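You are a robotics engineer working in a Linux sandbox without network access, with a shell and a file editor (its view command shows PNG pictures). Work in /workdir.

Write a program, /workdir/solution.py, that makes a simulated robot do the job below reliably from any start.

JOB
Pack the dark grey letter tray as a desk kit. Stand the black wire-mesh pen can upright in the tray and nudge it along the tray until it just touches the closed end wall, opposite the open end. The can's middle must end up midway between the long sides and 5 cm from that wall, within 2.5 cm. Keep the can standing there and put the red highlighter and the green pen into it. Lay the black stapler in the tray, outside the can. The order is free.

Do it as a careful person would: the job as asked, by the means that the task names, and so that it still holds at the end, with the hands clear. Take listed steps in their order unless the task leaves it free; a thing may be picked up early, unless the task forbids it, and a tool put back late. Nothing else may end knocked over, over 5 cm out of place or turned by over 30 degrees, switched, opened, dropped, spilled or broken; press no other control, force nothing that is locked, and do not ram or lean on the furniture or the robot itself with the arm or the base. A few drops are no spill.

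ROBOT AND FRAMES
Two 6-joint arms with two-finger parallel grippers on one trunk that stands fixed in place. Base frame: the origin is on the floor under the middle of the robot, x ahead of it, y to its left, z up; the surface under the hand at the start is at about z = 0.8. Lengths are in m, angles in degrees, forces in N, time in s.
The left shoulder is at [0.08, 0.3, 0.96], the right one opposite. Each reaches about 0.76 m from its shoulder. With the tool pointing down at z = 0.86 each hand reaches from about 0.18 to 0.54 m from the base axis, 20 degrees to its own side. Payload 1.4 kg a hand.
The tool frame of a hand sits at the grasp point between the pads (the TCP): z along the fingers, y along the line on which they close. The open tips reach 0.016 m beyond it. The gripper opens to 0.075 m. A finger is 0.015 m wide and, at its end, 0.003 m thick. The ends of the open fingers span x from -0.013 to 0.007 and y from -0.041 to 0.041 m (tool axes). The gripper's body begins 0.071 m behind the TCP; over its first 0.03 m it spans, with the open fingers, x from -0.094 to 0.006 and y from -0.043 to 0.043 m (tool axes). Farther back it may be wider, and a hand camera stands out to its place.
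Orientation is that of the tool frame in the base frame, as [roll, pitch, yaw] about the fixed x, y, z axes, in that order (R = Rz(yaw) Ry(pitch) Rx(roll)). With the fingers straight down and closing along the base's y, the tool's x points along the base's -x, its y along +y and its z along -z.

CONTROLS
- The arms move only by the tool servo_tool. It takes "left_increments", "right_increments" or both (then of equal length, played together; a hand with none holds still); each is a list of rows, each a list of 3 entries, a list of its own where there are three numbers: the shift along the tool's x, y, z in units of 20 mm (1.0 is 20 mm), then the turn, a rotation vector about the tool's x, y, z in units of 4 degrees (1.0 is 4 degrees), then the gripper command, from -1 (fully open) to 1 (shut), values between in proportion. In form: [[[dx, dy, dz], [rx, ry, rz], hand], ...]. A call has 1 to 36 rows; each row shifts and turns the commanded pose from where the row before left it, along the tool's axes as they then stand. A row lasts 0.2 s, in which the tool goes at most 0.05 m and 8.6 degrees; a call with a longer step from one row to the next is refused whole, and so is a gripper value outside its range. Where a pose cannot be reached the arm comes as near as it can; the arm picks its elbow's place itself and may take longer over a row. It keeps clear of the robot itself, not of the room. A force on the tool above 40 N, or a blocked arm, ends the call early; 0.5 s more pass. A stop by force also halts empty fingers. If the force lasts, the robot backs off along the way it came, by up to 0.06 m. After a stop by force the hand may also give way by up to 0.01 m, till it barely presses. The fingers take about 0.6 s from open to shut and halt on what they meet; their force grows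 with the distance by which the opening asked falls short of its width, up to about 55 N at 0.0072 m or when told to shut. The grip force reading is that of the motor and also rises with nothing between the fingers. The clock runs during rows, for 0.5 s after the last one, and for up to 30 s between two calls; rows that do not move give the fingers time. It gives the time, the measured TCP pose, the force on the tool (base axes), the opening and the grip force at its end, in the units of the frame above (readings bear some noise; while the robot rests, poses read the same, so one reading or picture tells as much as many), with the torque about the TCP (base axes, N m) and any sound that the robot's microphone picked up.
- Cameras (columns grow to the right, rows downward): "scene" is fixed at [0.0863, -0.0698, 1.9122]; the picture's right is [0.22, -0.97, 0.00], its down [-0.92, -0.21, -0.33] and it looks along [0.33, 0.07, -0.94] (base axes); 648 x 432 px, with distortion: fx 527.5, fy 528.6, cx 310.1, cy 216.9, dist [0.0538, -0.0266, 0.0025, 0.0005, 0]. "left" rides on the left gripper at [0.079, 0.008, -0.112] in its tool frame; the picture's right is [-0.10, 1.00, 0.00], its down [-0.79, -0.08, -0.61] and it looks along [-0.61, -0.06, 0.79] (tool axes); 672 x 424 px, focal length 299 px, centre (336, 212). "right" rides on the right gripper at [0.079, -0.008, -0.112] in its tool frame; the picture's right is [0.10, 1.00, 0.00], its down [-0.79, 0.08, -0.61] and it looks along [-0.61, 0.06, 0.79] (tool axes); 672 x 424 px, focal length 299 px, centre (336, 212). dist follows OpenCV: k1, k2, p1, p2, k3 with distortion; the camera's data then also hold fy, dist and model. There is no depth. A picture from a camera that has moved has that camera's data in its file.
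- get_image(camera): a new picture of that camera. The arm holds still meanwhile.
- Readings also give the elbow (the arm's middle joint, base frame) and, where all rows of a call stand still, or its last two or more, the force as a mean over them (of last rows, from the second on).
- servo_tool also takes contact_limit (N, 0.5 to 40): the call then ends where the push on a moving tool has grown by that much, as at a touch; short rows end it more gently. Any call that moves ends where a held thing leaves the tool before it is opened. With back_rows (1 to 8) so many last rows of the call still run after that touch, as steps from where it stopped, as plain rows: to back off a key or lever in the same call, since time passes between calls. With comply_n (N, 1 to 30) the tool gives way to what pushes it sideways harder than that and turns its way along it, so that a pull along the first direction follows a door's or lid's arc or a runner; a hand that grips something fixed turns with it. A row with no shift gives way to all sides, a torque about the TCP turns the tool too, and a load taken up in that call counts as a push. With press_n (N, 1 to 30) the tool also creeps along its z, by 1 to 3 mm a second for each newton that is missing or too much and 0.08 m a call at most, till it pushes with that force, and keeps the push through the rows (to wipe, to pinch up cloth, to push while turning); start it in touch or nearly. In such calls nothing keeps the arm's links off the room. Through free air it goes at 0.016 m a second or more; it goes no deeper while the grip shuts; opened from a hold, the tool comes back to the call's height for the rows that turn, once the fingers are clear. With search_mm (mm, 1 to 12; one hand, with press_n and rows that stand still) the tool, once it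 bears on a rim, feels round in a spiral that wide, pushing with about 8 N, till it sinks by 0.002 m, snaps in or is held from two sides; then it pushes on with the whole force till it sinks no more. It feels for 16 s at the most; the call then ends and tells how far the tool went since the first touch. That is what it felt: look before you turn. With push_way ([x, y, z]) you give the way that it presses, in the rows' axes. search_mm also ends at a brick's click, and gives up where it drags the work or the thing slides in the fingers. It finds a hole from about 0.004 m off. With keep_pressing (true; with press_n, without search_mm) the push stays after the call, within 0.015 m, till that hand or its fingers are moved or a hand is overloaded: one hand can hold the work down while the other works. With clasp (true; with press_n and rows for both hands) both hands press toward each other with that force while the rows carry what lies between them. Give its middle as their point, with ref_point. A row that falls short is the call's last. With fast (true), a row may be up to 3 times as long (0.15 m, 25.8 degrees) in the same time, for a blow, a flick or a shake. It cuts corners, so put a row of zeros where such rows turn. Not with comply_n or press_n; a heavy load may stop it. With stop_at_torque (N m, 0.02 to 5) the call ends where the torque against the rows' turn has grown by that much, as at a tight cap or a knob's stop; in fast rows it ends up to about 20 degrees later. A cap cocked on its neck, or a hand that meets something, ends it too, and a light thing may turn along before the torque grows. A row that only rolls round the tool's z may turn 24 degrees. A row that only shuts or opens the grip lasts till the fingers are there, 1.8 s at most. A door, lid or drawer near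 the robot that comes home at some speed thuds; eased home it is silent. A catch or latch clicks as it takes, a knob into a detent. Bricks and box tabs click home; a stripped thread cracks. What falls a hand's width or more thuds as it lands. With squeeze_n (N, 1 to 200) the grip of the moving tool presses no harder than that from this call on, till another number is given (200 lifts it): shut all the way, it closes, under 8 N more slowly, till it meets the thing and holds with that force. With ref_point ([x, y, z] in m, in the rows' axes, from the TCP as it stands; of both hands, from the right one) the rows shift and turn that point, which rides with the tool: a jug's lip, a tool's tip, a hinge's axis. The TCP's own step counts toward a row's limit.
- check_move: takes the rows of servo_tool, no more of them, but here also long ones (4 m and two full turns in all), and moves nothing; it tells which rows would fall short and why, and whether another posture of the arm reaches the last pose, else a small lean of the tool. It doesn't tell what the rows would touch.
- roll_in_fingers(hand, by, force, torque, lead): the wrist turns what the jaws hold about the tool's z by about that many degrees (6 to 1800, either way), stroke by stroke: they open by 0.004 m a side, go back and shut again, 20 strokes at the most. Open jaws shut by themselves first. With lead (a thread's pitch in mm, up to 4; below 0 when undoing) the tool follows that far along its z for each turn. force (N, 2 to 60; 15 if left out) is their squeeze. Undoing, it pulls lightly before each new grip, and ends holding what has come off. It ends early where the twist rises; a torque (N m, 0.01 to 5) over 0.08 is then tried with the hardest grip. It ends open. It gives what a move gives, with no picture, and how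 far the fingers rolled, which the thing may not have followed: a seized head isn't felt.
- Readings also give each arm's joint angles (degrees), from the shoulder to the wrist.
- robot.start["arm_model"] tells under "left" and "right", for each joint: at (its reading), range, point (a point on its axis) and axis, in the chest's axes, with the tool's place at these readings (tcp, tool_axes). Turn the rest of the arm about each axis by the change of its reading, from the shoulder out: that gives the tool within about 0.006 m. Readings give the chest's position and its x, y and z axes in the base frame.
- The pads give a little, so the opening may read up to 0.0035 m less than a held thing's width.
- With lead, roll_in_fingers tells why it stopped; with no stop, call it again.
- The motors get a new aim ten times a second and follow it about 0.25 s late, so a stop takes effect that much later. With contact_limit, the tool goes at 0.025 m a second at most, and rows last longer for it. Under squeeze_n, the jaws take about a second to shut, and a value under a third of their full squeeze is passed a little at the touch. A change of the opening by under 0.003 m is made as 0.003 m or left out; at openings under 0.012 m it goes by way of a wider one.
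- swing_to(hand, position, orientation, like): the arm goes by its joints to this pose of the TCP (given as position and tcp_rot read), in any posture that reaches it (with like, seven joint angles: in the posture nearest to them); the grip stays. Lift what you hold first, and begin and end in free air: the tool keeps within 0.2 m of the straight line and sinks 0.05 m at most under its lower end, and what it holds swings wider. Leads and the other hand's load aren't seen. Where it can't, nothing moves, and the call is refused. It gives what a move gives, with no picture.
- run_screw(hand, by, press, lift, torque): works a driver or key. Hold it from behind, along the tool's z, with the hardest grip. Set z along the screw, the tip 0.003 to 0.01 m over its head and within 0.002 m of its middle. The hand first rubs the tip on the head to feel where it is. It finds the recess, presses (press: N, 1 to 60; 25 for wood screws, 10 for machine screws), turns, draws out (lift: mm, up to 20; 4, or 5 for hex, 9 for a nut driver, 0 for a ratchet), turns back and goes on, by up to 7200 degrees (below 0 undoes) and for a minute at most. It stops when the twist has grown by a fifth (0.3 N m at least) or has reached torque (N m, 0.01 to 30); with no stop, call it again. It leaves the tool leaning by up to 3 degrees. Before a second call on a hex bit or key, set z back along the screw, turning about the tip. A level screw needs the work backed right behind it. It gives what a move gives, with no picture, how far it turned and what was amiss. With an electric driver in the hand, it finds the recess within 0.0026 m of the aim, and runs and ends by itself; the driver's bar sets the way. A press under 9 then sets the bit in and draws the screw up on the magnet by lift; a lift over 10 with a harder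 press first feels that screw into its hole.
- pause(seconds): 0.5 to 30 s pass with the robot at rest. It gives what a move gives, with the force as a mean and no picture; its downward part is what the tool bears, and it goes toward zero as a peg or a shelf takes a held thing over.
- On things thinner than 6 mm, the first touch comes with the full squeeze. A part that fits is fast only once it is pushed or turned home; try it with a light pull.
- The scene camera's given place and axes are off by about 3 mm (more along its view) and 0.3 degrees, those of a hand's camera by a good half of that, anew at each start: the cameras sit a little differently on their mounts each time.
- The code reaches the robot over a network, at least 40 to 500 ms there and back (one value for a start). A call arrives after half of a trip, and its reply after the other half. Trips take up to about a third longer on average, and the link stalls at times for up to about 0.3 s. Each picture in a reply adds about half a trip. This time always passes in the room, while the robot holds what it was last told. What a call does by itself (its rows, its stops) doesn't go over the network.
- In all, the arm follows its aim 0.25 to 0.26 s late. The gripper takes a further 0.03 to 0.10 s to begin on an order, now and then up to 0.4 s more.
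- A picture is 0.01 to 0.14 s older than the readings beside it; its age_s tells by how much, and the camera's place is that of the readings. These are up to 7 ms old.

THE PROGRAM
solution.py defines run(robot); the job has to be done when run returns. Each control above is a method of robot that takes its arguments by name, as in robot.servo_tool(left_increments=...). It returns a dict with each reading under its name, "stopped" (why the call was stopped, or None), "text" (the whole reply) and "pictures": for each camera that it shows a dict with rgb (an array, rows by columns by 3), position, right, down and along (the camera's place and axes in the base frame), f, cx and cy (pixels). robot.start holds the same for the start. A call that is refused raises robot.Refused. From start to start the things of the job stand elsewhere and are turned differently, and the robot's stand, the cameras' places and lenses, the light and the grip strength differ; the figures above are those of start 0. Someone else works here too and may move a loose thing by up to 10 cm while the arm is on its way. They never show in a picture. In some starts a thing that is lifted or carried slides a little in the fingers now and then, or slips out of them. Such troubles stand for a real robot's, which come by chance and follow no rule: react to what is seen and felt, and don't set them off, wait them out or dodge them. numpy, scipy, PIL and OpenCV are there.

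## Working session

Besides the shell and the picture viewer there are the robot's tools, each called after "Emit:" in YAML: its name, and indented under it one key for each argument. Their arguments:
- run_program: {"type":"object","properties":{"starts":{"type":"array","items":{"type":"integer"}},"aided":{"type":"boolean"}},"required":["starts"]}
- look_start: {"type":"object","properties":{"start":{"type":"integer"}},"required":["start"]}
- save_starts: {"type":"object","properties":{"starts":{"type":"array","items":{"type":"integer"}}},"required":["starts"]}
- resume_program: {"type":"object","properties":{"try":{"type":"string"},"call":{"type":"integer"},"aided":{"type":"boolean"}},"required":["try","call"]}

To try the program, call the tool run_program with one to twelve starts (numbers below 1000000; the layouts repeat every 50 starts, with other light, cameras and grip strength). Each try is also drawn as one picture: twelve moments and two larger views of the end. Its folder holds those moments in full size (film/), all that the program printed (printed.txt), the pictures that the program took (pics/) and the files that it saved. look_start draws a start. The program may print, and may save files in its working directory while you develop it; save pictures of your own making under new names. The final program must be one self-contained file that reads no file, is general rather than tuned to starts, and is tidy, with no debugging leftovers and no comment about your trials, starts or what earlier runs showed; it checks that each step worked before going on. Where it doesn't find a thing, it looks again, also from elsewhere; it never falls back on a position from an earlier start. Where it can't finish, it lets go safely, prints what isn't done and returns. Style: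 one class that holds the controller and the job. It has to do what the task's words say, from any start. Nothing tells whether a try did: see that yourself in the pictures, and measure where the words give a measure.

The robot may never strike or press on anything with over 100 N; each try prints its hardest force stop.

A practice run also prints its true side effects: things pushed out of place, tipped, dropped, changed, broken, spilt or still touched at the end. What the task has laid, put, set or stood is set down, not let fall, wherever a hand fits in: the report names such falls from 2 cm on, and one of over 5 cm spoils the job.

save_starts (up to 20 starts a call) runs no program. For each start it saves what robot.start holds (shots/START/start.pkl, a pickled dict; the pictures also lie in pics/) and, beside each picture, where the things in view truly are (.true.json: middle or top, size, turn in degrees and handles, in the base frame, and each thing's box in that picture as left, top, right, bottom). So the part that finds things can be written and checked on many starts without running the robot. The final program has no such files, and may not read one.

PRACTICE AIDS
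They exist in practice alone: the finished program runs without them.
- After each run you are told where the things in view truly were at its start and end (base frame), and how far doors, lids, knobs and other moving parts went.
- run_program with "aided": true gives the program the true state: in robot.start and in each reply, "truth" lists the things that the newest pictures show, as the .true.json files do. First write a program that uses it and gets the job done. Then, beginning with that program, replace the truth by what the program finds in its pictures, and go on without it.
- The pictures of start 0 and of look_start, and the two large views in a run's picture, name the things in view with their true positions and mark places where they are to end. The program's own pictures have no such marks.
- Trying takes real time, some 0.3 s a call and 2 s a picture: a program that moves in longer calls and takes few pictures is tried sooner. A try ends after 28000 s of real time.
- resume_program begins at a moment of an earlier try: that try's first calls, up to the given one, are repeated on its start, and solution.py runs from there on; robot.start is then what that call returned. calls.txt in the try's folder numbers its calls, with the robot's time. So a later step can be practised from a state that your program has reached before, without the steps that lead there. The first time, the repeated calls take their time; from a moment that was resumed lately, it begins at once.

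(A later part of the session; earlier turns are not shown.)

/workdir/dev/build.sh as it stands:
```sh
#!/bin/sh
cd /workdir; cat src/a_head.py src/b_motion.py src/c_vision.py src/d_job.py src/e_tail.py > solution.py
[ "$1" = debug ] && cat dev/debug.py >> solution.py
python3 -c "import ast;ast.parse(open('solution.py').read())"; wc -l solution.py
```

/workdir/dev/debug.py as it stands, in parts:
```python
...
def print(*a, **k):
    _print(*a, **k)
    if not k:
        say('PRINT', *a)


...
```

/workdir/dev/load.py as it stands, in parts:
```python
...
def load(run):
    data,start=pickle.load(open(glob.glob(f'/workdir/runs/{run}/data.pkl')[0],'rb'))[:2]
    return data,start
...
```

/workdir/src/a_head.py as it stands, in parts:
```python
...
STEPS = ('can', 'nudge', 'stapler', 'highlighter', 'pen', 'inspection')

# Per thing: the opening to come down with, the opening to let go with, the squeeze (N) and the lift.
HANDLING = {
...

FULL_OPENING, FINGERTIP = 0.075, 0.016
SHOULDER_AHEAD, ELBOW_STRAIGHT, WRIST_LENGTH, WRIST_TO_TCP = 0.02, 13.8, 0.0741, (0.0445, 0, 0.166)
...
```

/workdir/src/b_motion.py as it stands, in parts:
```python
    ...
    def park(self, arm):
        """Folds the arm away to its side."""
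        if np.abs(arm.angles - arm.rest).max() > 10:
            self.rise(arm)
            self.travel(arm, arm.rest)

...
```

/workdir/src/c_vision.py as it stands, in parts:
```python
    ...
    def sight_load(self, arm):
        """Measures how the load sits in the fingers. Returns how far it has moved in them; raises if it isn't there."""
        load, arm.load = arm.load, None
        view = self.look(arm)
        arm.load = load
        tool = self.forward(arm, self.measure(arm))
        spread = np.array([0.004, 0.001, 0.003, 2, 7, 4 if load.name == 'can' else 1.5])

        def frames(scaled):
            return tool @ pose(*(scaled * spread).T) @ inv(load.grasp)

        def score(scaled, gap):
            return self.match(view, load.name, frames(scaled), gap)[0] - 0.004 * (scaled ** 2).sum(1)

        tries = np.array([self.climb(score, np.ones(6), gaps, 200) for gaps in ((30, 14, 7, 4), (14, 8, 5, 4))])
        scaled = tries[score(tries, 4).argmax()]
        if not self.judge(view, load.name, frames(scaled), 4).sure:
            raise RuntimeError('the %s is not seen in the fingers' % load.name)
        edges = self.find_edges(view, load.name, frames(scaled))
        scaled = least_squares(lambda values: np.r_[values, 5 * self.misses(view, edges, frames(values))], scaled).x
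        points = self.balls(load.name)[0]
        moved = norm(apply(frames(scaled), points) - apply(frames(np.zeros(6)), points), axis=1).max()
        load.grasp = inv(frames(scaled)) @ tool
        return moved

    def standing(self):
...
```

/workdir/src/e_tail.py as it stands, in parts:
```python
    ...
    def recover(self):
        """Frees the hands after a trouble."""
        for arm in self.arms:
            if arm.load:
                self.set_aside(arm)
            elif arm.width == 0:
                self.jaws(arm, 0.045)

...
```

```bash
cd /workdir && cat src/d_job.py
```

```text
    # ------------------------------------------------------------------ grasps and places

    def grasps(self, name):
        """Tool poses in the thing's frame, what each costs, and its cost if the thing is only set down again."""
        tip = DOWN @ pose(z=-FINGERTIP)
        if name == 'can':
            tilt, side = grid(np.arange(0, 73, 4.), [-1, 1])
            depth = np.interp(tilt, [0, 25, 45, 65, 72], [0.022, 0.025, 0.025, 0.018, 0.014])
            ahead = np.interp(tilt, [0, 25, 45, 65, 72], [-0.01, 0, 0.013, 0.024, 0.027])
            cost = ((tilt - 25) / 35) ** 2
            return pose(ahead, side * 0.037, CAN_HEIGHT - depth, pitch=-tilt) @ tip, cost
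        length, width, _ = SIZES[name]
        if name == 'stapler':
            heading, along, lean = grid([0, 180], [-0.012, 0, 0.015, 0.03], [-20, -10, 0, 10, 20, 30, 38, 44, 49, 53, 57])
            height = np.interp(lean, [30, 53], [0.026, 0.034])
            cost = ((along - 0.004) / 0.03) ** 2 + (lean / 55) ** 2
            return pose(yaw=heading) @ pose(along, 0, height, pitch=-lean) @ tip, cost
        heading, along, lean, aside = grid([0, 180], [length / 2 - 0.018, 0], [-24, -16, -8, 0, 12, 24, 36, 46], [-14, -7, 0, 7, 14])
        sine = np.abs(np.sin(np.radians([aside, lean])))
        depth = width / 2 - (width / 2 + 0.003) * sine[0] - 0.005 * sine[1]
        cost = (aside / (500 * width + 6)) ** 2 + (lean / 50) ** 2
        return pose(z=width / 2, yaw=heading, roll=aside) @ pose(along, 0, -depth, pitch=-lean) @ tip, cost

    def spun(self, arm, frames, turns):
        """Upright can frames at the same places, turned so that the hand comes from the arm's side, plus `turns`."""
        return shift(spot(frames)) @ pose(yaw=bearing(spot(frames) - arm.root) + turns)

    def rate_stands(self, arm, name, frames, grasps, width, held):
        """Cost [grasp, frame] of taking or setting down a thing that stands at the frames, and the tool poses."""
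        turns = np.arange(-48, 49, 12.)[:, None, None] if name == 'can' else np.zeros((1, 1, 1))
        tools = (self.spun(arm, frames, turns) if name == 'can' else frames[None, None]) @ grasps[:, None]
        cost = self.rate(arm, tools, width, ('table', 'floor', name), name if held else None, grasps[:, None],
                         (0, 0, HANDLING[name].lift))
        best = cost.argmin(0)[None]
        return np.take_along_axis(cost, best, 0)[0], np.take_along_axis(tools, best[..., None, None], 0)[0]

    def free_side(self, arm):
        """Where in the can a pen goes: away from the other pen or, if it is the first, away from the hand."""
        can, sides = spot(self.things['can']), circle(0.011, 0, 24)
        taken = [apply(self.things[name], self.balls(name)[0]) for name in PENS if name in self.done] or [arm.root[None]]
        return sides[norm((can + sides[:, None] - taken[0])[..., :2], axis=-1).min(1).argmax()]

    def rate_insertions(self, arm, name, grasps, count):
        """Cost [grasp, try] of holding a pen in the can with its tip on the bottom, the tool poses and the ways out."""
        length, width, _ = SIZES[name]
        can = spot(self.things['can'])
        ends = apply(inv(grasps), [[-length / 2, 0, width / 2], [length / 2, 0, width / 2]])
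        tip = ends[np.arange(len(ends)), ends[..., 0].argmax(1)]
        down = (2 * tip - ends.sum(1)) / length
        upright = pose(pitch=-np.degrees(np.arctan2(down[:, 0], down[:, 2]))) @ DOWN @ shift(-(tip - 0.045 * down))
        turn, pitch, roll = np.random.default_rng(1).normal(0, [20, 10, 6], (min(count, 150), 3)).T
        middle = can + self.free_side(arm) + [0, 0, CAN_FLOOR + 0.049]
        tools = pose(*middle, bearing(can - arm.root) + turn, pitch, roll) @ upright[:, None]
        ways = -(tools[..., :3, :3] @ down[:, None, :, None])[..., 0]
        cost = self.rate(arm, tools, HANDLING[name].release, ('pens', 'floor', 'table'), way=0.115 * ways)
        return cost + (np.degrees(np.arccos(ways[..., 2].clip(-1, 1))) / 18) ** 2, tools, 0.115 * ways

    def rate_goals(self, arm, name, grasps, count):
        """Cost [grasp, try] of bringing a thing to where the job wants it, the tool poses and the ways out."""
        if name in PENS:
            return self.rate_insertions(arm, name, grasps, count)
        if name == 'can':
            frames, extra = self.can_stands
        else:
            x, y, yaw, hover = np.random.default_rng(1).uniform([-0.13, -0.085, 0, -0.03], [0.13, 0.085, 360, 0.03], (10 * count, 4)).T
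            hover = np.maximum(hover, 0)
            frames = pose(x, y, TRAY_FLOOR, yaw)
            centres, radius = self.balls(name)
            gap = self.distance(apply(self.things['tray'] @ frames, centres), ('table', 'floor', name)).min(1) - radius
            inside = (np.abs(apply(frames, centres)[..., :2]) < TRAY_INSIDE).all((1, 2))
            keep = inside & (gap > 0.008)
            frames, extra = (pose(z=hover) @ frames)[keep], (np.maximum(1 - gap / 0.04, 0) ** 2 + 200 * hover + (hover > 0))[keep]
        cost, tools = self.rate_stands(arm, name, self.things['tray'] @ frames, grasps, HANDLING[name].release, True)
        return cost + extra, tools, np.broadcast_to([0, 0, HANDLING[name].lift], cost.shape + (3,))

    def free_stands(self, name, count):
        """Frames on bare table, among the job's things, where a thing can wait for a new grasp."""
        x, y, yaw = self.random.uniform([self.front, -0.25, 0], [0.62, 0.3, 360], (40 * count, 3)).T
        frames = pose(x, y, TABLE, yaw)
        centres, radius = self.balls(name)
        points = apply(frames, centres)
        gap = self.distance(points, ('table', name)).min(1) - radius
        good = (gap > 0.03) & (points[..., 0].min(1) > self.front) & (self.from_clutter(points).min(1) > radius + 0.03)
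        reach = np.max([norm((spot(frames) - arm.root)[:, :2], axis=1) for arm in self.arms], 0)
        order = np.argsort(reach + self.random.uniform(0, 0.12, len(reach)))
        return frames[order[good[order]][:count]]

    def plan(self, name):
        """The arm to take a thing, its grasps with their further costs, and a place to wait if one move won't do."""
        grasps, own = self.grasps(name)
        handling = HANDLING[name]
        if name == 'can':
            self.can_stands = self.rate_can_stands()
        takes = [own + self.rate_stands(arm, name, self.things[name][None], grasps, handling.opening, False)[0][:, 0]
                 for arm in self.arms]
        for count in (40, 600):
            goals = [self.rate_goals(arm, name, grasps, count)[0].min(1, initial=np.inf) for arm in self.arms]
            totals = [(take + goal).min() for take, goal in zip(takes, goals)]
            if min(totals) < 2 or name != 'stapler':
                break
        side = int(np.argmin(totals))
        cost, plan = totals[side], Record(arm=self.arms[side], grasps=grasps, further=own + goals[side], stands=None)
        if cost > 3:
            stands = self.free_stands(name, 30 if name == 'can' else 250)
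            rates = [self.rate_stands(arm, name, stands, grasps, handling.opening, False)[0] for arm in self.arms]
            second = np.min([((own + goal)[:, None] + rate).min(0) for goal, rate in zip(goals, rates)], 0)
            for arm, take, rate in zip(self.arms, takes, rates):
                both = (take[:, None] + rate).min(0) + second + 1.5
                if both.min(initial=np.inf) < cost:
                    best = both.argmin()
                    cost, plan = both[best], Record(arm=arm, grasps=grasps, further=own + rate[:, best], stands=stands[[best]])
        if cost > 1.5 * UNFIT:
            raise RuntimeError('found no way to move the ' + name)
        plan.cost = cost
        return plan

    # ------------------------------------------------------------------ steps

    def confirm(self, arm, view, name):
        """Raises if a hand's view shows that a thing is not where it is believed to be."""
        fit = view.fits.get(name)
        if fit and fit.seen > 0.25 and not fit.sure:
            arm.doubt = arm.doubt + np.diag(OFFSET_SPREAD ** 2) / 4
            raise RuntimeError('the %s hand does not see the %s where it was' % (arm.name, name))

    def approach(self, arm, name, tool, way):
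        """Goes to the free end of the way to a tool pose at a thing, making sure that nothing has been moved.

        Returns a function that gives the run of poses down to the thing, wherever that is then believed to be.
        """
        tie = inv(self.things[name]) @ tool

        def run():
            return self.way_out(arm, self.things[name] @ tie, way)[::-1]

        self.confirm(arm, self.show(arm, name, self.inverse(arm, run()[0])), name)
        self.travel(arm, self.inverse(arm, run()[0]))
        view = self.look()
        for other, frame in self.standing().items():
            fit = self.refine(view, other, frame, 0.004, 2)
            if self.scores.get(other) and fit.seen > 0.6 and fit.score < 0.5 * self.scores[other]:
                raise RuntimeError('the %s is no longer where it was' % other)
        return run

    def descend(self, arm, name, run, press):
        """Follows a run down, sighting the thing on the way, to `press` beyond its end. Returns how far it ends above."""
        self.slide(arm, run()[:7])
        if name:
            self.confirm(arm, self.sight(arm, name), name)
        poses = run()
        self.slide(arm, poses[6:11], 0.008)
        self.slide(arm, poses[10:14], 0.008)
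        self.slide(arm, pose(z=[0, -press / 2, -press]) @ poses[13:], 0.006, press > 0)
        return spot(self.forward(arm, self.measure(arm)))[2] - spot(poses[-1])[2]

    def pick(self, name, plan):
        """Takes a thing and lifts it."""
        arm, handling = plan.arm, HANDLING[name]
        cost, tools = self.rate_stands(arm, name, self.things[name][None], plan.grasps, handling.opening, False)
        best = np.argmin(cost[:, 0] + plan.further)
        self.jaws(arm, handling.opening)
        run = self.approach(arm, name, tools[best, 0], [0, 0, handling.lift])
        if self.descend(arm, name, run, 0.006 if name in PENS else 0) > 0.014:
            raise RuntimeError('the fingers met something on the way to the ' + name)
        opening = self.jaws(arm, 0, squeeze_n=handling.squeeze)
        low, high = (-1, 0.02) if name == 'can' else (SIZES[name][1] - 0.007, SIZES[name][1] + 0.007)
        if not low < opening < high:
            self.jaws(arm, handling.opening)
            raise RuntimeError('the fingers missed the ' + name)
        arm.load = Record(name=name, grasp=plan.grasps[best], origin=self.things[name])
        self.withdraw(arm, [0, 0, handling.lift])
        self.sight_load(arm)

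    def unload(self, arm):
        """Notes that the load has left the fingers where it is now."""
        frame = self.forward(arm, self.measure(arm)) @ inv(arm.load.grasp)
        middle = apply(frame, self.balls(arm.load.name)[0]).mean(0)
        self.things[arm.load.name] = pose(*middle[:2], TABLE, bearing(frame[:3, 0]))
        arm.load = None

    def choose_place(self, arm, stands):
        """The tool pose that sets the load down at its goal, or on the best of the stands, and the way out from it."""
        name, grasp = arm.load.name, arm.load.grasp[None]
        if stands is None:
            cost, tools, ways = self.rate_goals(arm, name, grasp, 1500)
        else:
            cost, tools = self.rate_stands(arm, name, stands, grasp, HANDLING[name].release, True)
            ways = np.broadcast_to([0, 0, HANDLING[name].lift], cost.shape + (3,))
        if cost.min(initial=np.inf) > UNFIT:
            raise RuntimeError('found no way to set the %s down' % name)
        best = np.argmin(cost[0] + norm(self.inverse(arm, tools[0]) - arm.angles, axis=1) / 200)
        return tools[0, best], ways[0, best]

    def put(self, arm, stands):
        """Sets the load down at its goal, or on one of the stands, choosing anew if it has slid in the fingers."""
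        anchor = 'can' if stands is None and arm.load.name in PENS else 'tray'
        for _ in range(3):
            tool, way = self.choose_place(arm, stands)
            run = self.approach(arm, anchor, tool, way)
            if self.sight_load(arm) < 0.008:
                break
        self.descend(arm, anchor, run, 0.004 if anchor == 'can' else 0.006)
        self.release(arm, way)

    def set_aside(self, arm):
        """Puts the load back where it was taken, or on bare table, without relying on the hand camera."""
        self.rise(arm)
        view = self.look()
        for name in self.standing():
            self.locate(view, name)
        tool, way = self.choose_place(arm, np.concatenate([[arm.load.origin], self.free_stands(arm.load.name, 100)]))
        run = self.way_out(arm, tool, way)[::-1]
        self.travel(arm, self.inverse(arm, run[0]))
        self.descend(arm, None, lambda: run, 0.01)
        self.release(arm, way)

    def release(self, arm, way):
        name = arm.load.name
        self.unload(arm)
        self.jaws(arm, HANDLING[name].release)
        self.withdraw(arm, way)

    def move(self, name):
        """Carries a thing to its goal, or to a place from where that can be done."""
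        plan = self.plan(name)
        self.pick(name, plan)
        self.put(plan.arm, plan.stands)
        if plan.stands is None and name not in PENS:
            self.done.add(name)

    def rate_pushers(self, arm, frame, length, settings):
        """Costs and poses of hands behind the can, in a frame under the can with x along the push.

        Each row of `settings` holds tilt, swing, roll, opening and height of the tips. A good hand meets
        the can at two places, which keeps it on course, and meets it low and squarely.
        """
        tilt, swing, roll, width, height = settings.T
        heading = bearing(spot(frame) - arm.root) - bearing(frame[:3, 0]) - swing / 3
        tools = pose(0, 0, height, heading, -tilt, swing) @ DOWN @ pose(z=-FINGERTIP, yaw=roll)
        cost = np.full(len(tools), np.inf)
        near = np.flatnonzero(self.leeway(arm, self.inverse(arm, frame @ pose(x=-0.035) @ tools)) > -3)
        ahead, aside, up = np.moveaxis(apply(tools[near], self.finger_points(width[near], 20)), -1, 0).astype(np.float32)

        def contact(lateral, top=CAN_HEIGHT):
            """Where along the push the can's middle is when the hand meets it, and how high they meet."""
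            chord = CAN_RADIUS ** 2 - (aside - np.reshape(lateral, (-1, 1)).astype(np.float32)) ** 2
            middle = np.where((chord > 0) & (up < top), ahead + np.sqrt(np.abs(chord)), -1)
            return middle.max(1), up[np.arange(len(up)), middle.argmax(1)]

        laterals = np.arange(-0.032, 0.033, 0.002)
        curve = np.array([contact(lateral)[0] for lateral in laterals])
        guide = np.minimum(curve[:-8], curve[8:]) - curve[4:-4]
        lateral, guide = laterals[4:-4][guide.argmax(0)], guide.max(0)
        middle, level = contact(lateral)
        ramp = (contact(lateral, CAN_HEIGHT + 0.005)[0] - contact(lateral, CAN_HEIGHT - 0.005)[0]) / 0.01
        missed = np.maximum(contact(lateral - 0.008, CAN_HEIGHT - 0.005)[0], -0.1), np.maximum(contact(lateral + 0.008, CAN_HEIGHT - 0.005)[0], -0.1)
        ramp = np.maximum(ramp, (middle - np.minimum(*missed)) / 0.005)
        good = (guide > 0.0006) & (guide < 0.006) & (ramp < 2.2) & (np.abs(middle) < 0.1)
        tools[near] = pose(-middle, -lateral) @ tools[near]
        near = near[good]
        cost[near] = (0.6 * ramp ** 2 + (level / 0.09) ** 2 + np.maximum(1 - guide / 0.0025, 0) ** 2)[good]
        cost[near] += self.rate(arm, frame @ pose(x=-RUN_UP) @ tools[near], width[near], ('can', 'pens', 'table')) / 2
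        cost[near] += self.rate(arm, frame @ pose(x=length) @ tools[near], width[near], ('can', 'pens', 'table'))
        return cost, tools

    def push_end(self):
        return spot(self.things['tray'] @ pose(CAN_AT_WALL + OVERSHOOT, 0, TRAY_FLOOR))

    def plan_push(self, start):
        """The best hand to push a can from `start` to the closed end: cost, arm, its first pose, opening and way."""
        end = self.push_end()
        frame, length = pose(*start[:2], end[2], bearing(end - start)), norm((end - start)[:2])
        low, high = np.array([[0, -55, -112, 0.025, 0.03], [85, 55, 112, 0.06, CAN_HEIGHT - 0.008]])
        believed, self.things['can'] = self.things['can'], frame
        options = []
        for arm in self.arms:
            settings = self.random.uniform(low, high, (4000, 5))
            for spread in (0.1, 0.05, 0.025, 0):
                cost, tools = self.rate_pushers(arm, frame, length, settings)
                best = np.argsort(cost)[:12]
                options.append(Record(cost=cost[best[0]], arm=arm, tool=frame @ tools[best[0]],
                                      width=settings[best[0], 3], way=frame[:3, 0]))
                settings = np.clip(self.random.normal(np.tile(settings[best], (30, 1)), spread * (high - low)), low, high)
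        self.things['can'] = believed
        return min(options, key=lambda option: option.cost)

    def rate_can_stands(self):
        """Places in the tray from which the can may be nudged home, and the cost of each nudge."""
        frames, costs = [], []
        for slant, length in ((0, 0.068), (0, 0.05), (30, 0.068), (-30, 0.068), (52, 0.072), (-52, 0.072)):
            frames.append(pose(CAN_AT_WALL, 0, TRAY_FLOOR, slant) @ pose(-length))
            push = self.plan_push(spot(self.things['tray'] @ frames[-1]))
            costs.append(push.cost + (slant / 35) ** 2 + 0.5 * (length < 0.06))
        return np.array(frames), np.array(costs) - min(costs)

    def nudge(self):
        """Pushes the standing can along the tray until it meets the closed end."""
        push = self.plan_push(spot(self.things['can']))
        if push.cost > UNFIT:
            self.done.discard('can')
            raise RuntimeError('found no way to nudge the can from where it stands')
        arm, lift = push.arm, [0, 0, TABLE + CAN_HEIGHT + 0.06 - spot(push.tool)[2]]
        self.jaws(arm, push.width)
        run = self.approach(arm, 'can', shift(-RUN_UP * push.way) @ push.tool, lift)
        if self.descend(arm, 'can', run, 0) > 0.014:
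            raise RuntimeError('the fingers met something beside the can')
        self.confirm(arm, self.sight(arm, 'can'), 'can')
        way = (self.push_end() - spot(self.things['can'])) * [1, 1, 0]
        poses = shift(np.linspace(0, way + RUN_UP * push.way, 16)) @ run()[-1]
        self.slide(arm, poses[:4], 0.005)
        self.slide(arm, poses[3:12], 0.005)
        self.slide(arm, poses[11:], 0.003, True)
        self.things['can'] = shift(way - OVERSHOOT * push.way) @ self.things['can']
        self.withdraw(arm, -0.012 * push.way)
        self.withdraw(arm, lift)
        self.done.add('nudge')
```

```bash
cd /workdir && cat src/e_tail.py dev/debug.py dev/ed.py
```

```text
    # ------------------------------------------------------------------ the job

    def place(self, name):
        """Where a thing is in the tray's frame."""
        return spot(inv(self.things['tray']) @ self.things[name])

    def in_tray(self, frame):
        return 'tray' in self.things and (np.abs(spot(inv(self.things['tray']) @ frame)[:2]) < TRAY_INSIDE).all()

    def nearest_arm(self, point):
        return min(self.arms, key=lambda arm: norm(point - arm.root))

    def scout(self, name):
        """Looks for a thing with the hand cameras: where it was, then all over the table."""
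        places = [spot(self.things[name])] if name in self.things else []
        for place in places + [np.array([x, y, TABLE]) for y in (0.18, -0.18) for x in (0.4, 0.62)]:
            arm = self.nearest_arm(place)
            self.travel(arm, self.viewpoint(arm, place + np.vstack([circle(0.08, 0, 12), circle(0.04, 0.1, 6)])))
            found = self.locate(self.sight(arm, 'tray'), name)
            self.park(arm)
            if not found:
                self.things.pop(name, None)
            if found or self.locate(self.look(), name):
                return

    def calibrate(self):
        """Shows the tray to both hands, to learn where they truly are and which of its ends is closed."""
        views = [self.look()]
        for arm in self.arms:
            toward = bearing(spot(self.things['tray']) - arm.root)
            for side in (-1, 1):
                near = np.array([toward + 12 * side, 20 + 10 * side, 85, 40 - 15 * side, -15 * side, 25 * side])
                views.append(self.show(arm, 'tray', near))
            self.park(arm)
        frames = [fit.frame for view in views for fit in self.search(view, 'tray')[:2]]
        best = max(frames, key=lambda frame: sum(self.refine(view, 'tray', frame, 0.008, 2).whole for view in views))
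        if norm(apply(best, [[0.1, 0, 0]]) - apply(self.things['tray'], [[0.1, 0, 0]])) > 0.02:
            self.things['tray'] = self.refine(views[0], 'tray', best, 0.008, 2).frame
            for arm in self.arms:
                arm.doubt = arm.doubt + np.diag(OFFSET_SPREAD ** 2) / 2

    def survey(self):
        """Finds all things anew, with the arms out of the way, and strikes out the steps that no longer hold."""
        for arm in self.arms:
            self.park(arm)
        view = self.look()
        self.scores = {name: self.locate(view, name) for name in LOOKS}
        for name in LOOKS:
            if not self.scores[name]:
                self.scout(name)
        if 'tray' not in self.things:
            raise RuntimeError('the tray was not found')
        self.front = self.front or min(spot(frame)[0] for frame in self.things.values())
        self.map_clutter(view)
        self.done -= {name for name in LOOKS if name in PENS or name not in self.things or not self.in_tray(self.things[name])}
        self.done |= {name for name in PENS if name in self.things and name not in self.standing()}
        if 'can' not in self.done or self.place('can')[0] < CAN_AT_WALL - 0.008 or abs(self.place('can')[1]) > 0.018:
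            self.done.discard('nudge')

    def inspect(self):
        """Looks from close by whether the can touches the closed end."""
        arm = self.nearest_arm(spot(self.things['can']))
        self.confirm(arm, self.show(arm, 'can'), 'can')
        if self.place('can')[0] < CAN_AT_WALL - 0.003:
            self.done.discard('nudge')
        else:
            self.done.add('inspection')

    def recover(self):
        """Frees the hands after a trouble."""
        for arm in self.arms:
            if arm.load:
                self.set_aside(arm)
            elif arm.width == 0:
                self.jaws(arm, 0.045)

    def next_step(self, tries):
        """The first step that is still open and can be tried, or None."""
        for step in STEPS:
            ready = (step in self.things or step not in LOOKS) and (step in ('can', 'stapler') or 'can' in self.done)
            if ready and step not in self.done and tries[step] < 6:
                return step
        return None

    def run(self):
        tries = Counter()
        for _ in range(24):
            try:
                self.recover()
                self.survey()
                if not tries['calibration']:
                    tries['calibration'] += 1
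                    self.calibrate()
                    continue
                step = self.next_step(tries)
                if step is None:
                    break
                tries[step] += 1
                self.done.discard('inspection')
                if step == 'nudge':
                    self.nudge()
                elif step == 'inspection':
                    self.inspect()
                else:
                    self.move(step)
            except (RuntimeError, self.robot.Refused) as trouble:
                print('Trouble:', trouble)
        left = [step for step in STEPS if step not in self.done]
        print('Not done: ' + ', '.join(left) if left else 'The desk kit is packed.')


def run(robot):
    DeskKit(robot).run()


import pickle, traceback, time as _time
NAMES = {'can': 'pen pot', 'highlighter': 'highlighter', 'pen': 'pen', 'stapler': 'stapler'}
np.set_printoptions(suppress=True, linewidth=200, precision=3)
LOG = open('log.txt', 'w')


def say(*a):
    print(*a, file=LOG, flush=True)


def mm(v):
    return '[%s]' % ' '.join('%.0f' % x for x in np.asarray(v) * 1e3)


class Tap:
    def __init__(s, robot):
        s.r, s.start, s.truth, s.calls, s.last, s.time = robot, robot.start, {}, 0, None, 0
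        s.held, s.Refused = None, robot.Refused
        s.note(robot.start)

    def note(s, reply):
        s.last = reply
        s.time = reply.get('time', s.time)
        for t in reply.get('truth', []):
            old = s.truth.get(t['name'])
            s.truth[t['name']] = t
            if old and t['name'] != s.held and t['name'] not in ('stapler arm', 'top letter tray'):
                a, b = [np.array(v.get('centre', v.get('top'))) for v in (old, t)]
                if norm(a - b) > 0.0018:
                    say('  MOVED #%d' % s.calls, t['name'], mm(a), 'by', mm(b - a), 'yaw', old.get('yaw'), t.get('yaw'), 'tilt', t.get('tilt'))
        return reply

    def __getattr__(s, name):
        def call(**k):
            s.calls += 1
            return s.note(getattr(s.r, name)(**k))
        return call


class Debug(DeskKit):
    def __init__(s, robot):
        s.data, s.moves = [], []
        DeskKit.__init__(s, Tap(robot))

    def true(s):
        T, out = s.robot.truth, {}
        t = T.get('letter tray') or T.get('top letter tray')
        if t:
            c = t.get('centre', t.get('top'))
            out['tray'] = pose(c[0], c[1], 0.8, t['yaw'] + 90)
        for n, k in NAMES.items():
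            if k in T:
                out[n] = pose(*T[k]['centre'][:2], T[k]['foot_top_z'][0], T[k]['yaw'])
        return out

    def tell(s, name):
        t = s.robot.truth.get(NAMES.get(name, 'letter tray'))
        return t and '%s yaw %s tilt %s foot %s' % (mm(t.get('centre', t.get('top'))), t.get('yaw'), t.get('tilt'), t.get('foot_top_z', [0])[0])

    def err(s, name, frame):
        T = s.true()
        if name not in T:
            return ''
        return mm((spot(frame) - spot(T[name]))[:2]) + ('' if name == 'can' else '%+.0f' % bearing((inv(T[name]) @ frame)[:3, 0]))

    def where(s):
        return '<'.join(f.name for f in traceback.extract_stack()[-3:-9:-1] if f.name not in ('follow', 'slide', 'run', '<module>', 'command', 'sight', 'look', 'move'))[:32]

    def look(s, arm=None):
        view = DeskKit.look(s, arm)
        cam = arm.name if arm else 'scene'
        tag = traceback.extract_stack()[-2].name
        if tag != 'viewpoint':
            s.data.append(dict(cam=cam, call=s.robot.calls, pic=s.robot.last['pictures'][cam], truth=dict(s.robot.truth), reading={k: v for k, v in s.reading.items() if k not in ('pictures', 'truth', 'text')},
                               things=dict(s.things), done=set(s.done), tag=tag, where=s.where(), scores=dict(s.scores), held=s.held() if tag == 'sight_load' else None,
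                               arms=[dict(offset=a.offset.copy(), doubt=a.doubt.copy(), sighted=a.sighted, load=a.load and dict(vars(a.load))) for a in s.arms]))
        return view

    def held(s):
        return getattr(s, 'last_load', None)

    def held_err(s, arm, grasp):
        n = arm.load.name
        if NAMES[n] not in s.robot.truth:
            return ''
        t, f = s.robot.truth[NAMES[n]], s.forward(arm, s.measure(arm)) @ inv(grasp)
        c = apply(f, [[0, 0, {'can': 0.049, 'stapler': 0.016, 'pen': 0.005, 'highlighter': 0.0085}[n]]])[0]
        if n in PENS:
            return 'held-err %s slope %.0f/%.0f' % (mm(c - t['centre']), np.degrees(np.arcsin(abs(f[2, 0]))), np.degrees(np.arcsin(np.clip((t['foot_top_z'][1] - t['foot_top_z'][0] - 0.6 * SIZES[n][1]) / SIZES[n][0], 0, 1))))
        return 'held-err %s tilt %.0f/%s' % (mm(c - t['centre']), np.degrees(np.arccos(f[2, 2].clip(-1, 1))), t.get('tilt'))

    def command(s, arm, rows, **k):
        s.robot.held = arm.load and NAMES[arm.load.name]
        try:
            DeskKit.command(s, arm, rows, **k)
        except RuntimeError:
            say('  STOP #%d' % s.robot.calls, s.where(), s.reading['text'][:300].replace('\n', ' | '))
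            raise
        m, w = s.forward(arm, s.measure(arm)), s.forward(arm, arm.angles)
        s.moves.append(dict(arm=arm.name, call=s.robot.calls, aim=s.inverse(arm, arm.aim), got=s.inverse(arm, s.read_tool(arm)), slack=arm.slack.copy(), lag=arm.lag.copy(), want=arm.angles - arm.offset, rows=len(rows),
                            tag=s.where(), load=arm.load and dict(vars(arm.load)), truth=dict(s.robot.truth), joints=s.reading[arm.name + '_joint angles'], force=s.reading[arm.name + '_contact_force']))
        o = '    #%d t%.0f %s %s n%d at %s e%s a%.1f F%s w%.4f' % (s.robot.calls, s.robot.time, arm.name[0], s.where(), len(rows), mm(spot(m)), mm(spot(m) - spot(w)),
                                                  np.degrees(Rotation.from_matrix((inv(w) @ m)[:3, :3]).magnitude()), mm(np.array(s.reading[arm.name + '_contact_force']) / 1e3), s.reading[arm.name + '_opening'])
        extra = s.reading['text'].split('time:')[0].strip()
        say(o, s.held_err(arm, arm.load.grasp) if arm.load else '', extra[:200] if extra not in ('', 'done') else '')

    def sight(s, arm, target):
        before = s.forward(arm, s.measure(arm))
        view = DeskKit.sight(s, arm, target)
        say('  sight #%d' % s.robot.calls, arm.name[0], s.where(), view.angles.round().astype(int), 'off', arm.offset.round(1), 'jump', mm(spot(s.forward(arm, s.measure(arm))) - spot(before)),
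            ' '.join('%s%s %.2f/%.1f%s' % ('*' * (n == target), n[:3], f.score, f.seen, s.err(n, s.things[n])) for n, f in view.fits.items()))
        return view

    def sight_load(s, arm):
        s.last_load = dict(vars(arm.load))
        try:
            r = DeskKit.sight_load(s, arm)
        finally:
            d = inv(arm.load.grasp) @ s.last_load['grasp']
            say('  load #%d' % s.robot.calls, arm.load.name, '%.2f/%.1f' % (s.judged.score, s.judged.seen), 'change', mm(spot(d)), Rotation.from_matrix(d[:3, :3]).as_euler('xyz', degrees=True).round(), 'before', s.held_err(arm, s.last_load['grasp']), 'after', s.held_err(arm, arm.load.grasp))
        return r

    def judge(s, *a):
        s.judged = DeskKit.judge(s, *a)
        return s.judged

    def locate(s, view, name):
        score = DeskKit.locate(s, view, name)
        s.located.append('%s %.2f%s%s' % (name[:3], score, s.err(name, s.things[name]) if score else '', '(in can)' if score and name not in s.standing() else ''))
        return score

    def scout(s, name):
        say('SCOUT', name)
        DeskKit.scout(s, name)

    def plan(s, name):
        p = DeskKit.plan(s, name)
        say('PLAN', name, p.arm.name, round(p.cost, 1), 'stand', None if p.stands is None else mm(spot(p.stands[0])))
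        return p

    def plan_push(s, start):
        s.push = DeskKit.plan_push(s, start)
        return s.push

    def nudge(s):
        say('NUDGE from', mm(s.place('can')))
        DeskKit.nudge(s)
        p = s.push
        say('  push', p.arm.name, round(p.cost, 1), 'w %.3f' % p.width, s.inverse(p.arm, p.tool).round(), mm(spot(p.tool)))

    def inspect(s):
        DeskKit.inspect(s)
        say('INSPECT', mm(s.place('can')))

    def release(s, arm, way):
        n = arm.load.name
        say('  release', n, s.tell(n))
        DeskKit.release(s, arm, way)
        say('  released', n, s.tell(n))

    def recover(s):
        DeskKit.recover(s)

    def survey(s):
        s.located = []
        try:
            DeskKit.survey(s)
        finally:
            T = s.true()
            say('SURVEY #%d' % s.robot.calls, ' | '.join(s.located), sorted(s.done), 'can in tray', mm(s.place('can')) if 'can' in s.things and 'tray' in s.things else '', 'true', mm(spot(inv(T['tray']) @ T['can'])) if 'can' in T and 'tray' in T else '')


_print = print


def print(*a, **k):
    _print(*a, **k)
    if not k:
        say('PRINT', *a)


def run(robot):
    job = Debug(robot)
    try:
        job.run()
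    except Exception:
        say(traceback.format_exc())
        print(traceback.format_exc()[-600:])
    finally:
        pickle.dump((job.data, {k: v for k, v in robot.start.items()}, job.moves), open('data.pkl', 'wb'))
def rep(f,a,b):
    s=open(f).read();assert s.count(a)==1,(a,s.count(a));open(f,'w').write(s.replace(a,b))
def cut(f,a,b,new):
    s=open(f).read();i=s.index(a);j=s.index(b,i) if b else len(s);open(f,'w').write(s[:i]+new+s[j:])
H='src/a_head.py';M='src/b_motion.py';V='src/c_vision.py';J='src/d_job.py';T='src/e_tail.py'
```

```bash
cd /workdir && cat > dev/p3.py <<'EOF'
import sys; sys.path.insert(0,'dev'); from ed import *
cut(H,"# Per thing: the opening to come down with","FULL_OPENING, FINGERTIP",'''# Per thing: the opening to come down with, the opening to let go with, the squeeze (N), the lift, and the least
# slide in the fingers that the hand camera tells apart from its own error.
HANDLING = {
    'can': Record(opening=0.052, release=0.036, squeeze=35, lift=0.09, slide=0.003),
    'highlighter': Record(opening=0.042, release=0.036, squeeze=25, lift=0.07, slide=0.014),
    'pen': Record(opening=0.036, release=0.03, squeeze=25, lift=0.07, slide=0.016),
    'stapler': Record(opening=0.07, release=0.058, squeeze=45, lift=0.09, slide=0.025),
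}

''')
rep(V,'''        load.grasp = inv(frames(scaled)) @ tool
        return moved
''','''        if moved < HANDLING[load.name].slide:
            return 0
        load.grasp = inv(frames(scaled)) @ tool
        return moved
''')
rep(T,'''        left = [step for step in STEPS if step not in self.done]
''','''        try:
            self.recover()
            for arm in self.arms:
                self.park(arm)
        except (RuntimeError, self.robot.Refused) as trouble:
            print('Trouble:', trouble)
        left = [step for step in STEPS if step not in self.done]
''')
EOF
python3 dev/p3.py && dev/build.sh debug
```

```text
1425 solution.py
```

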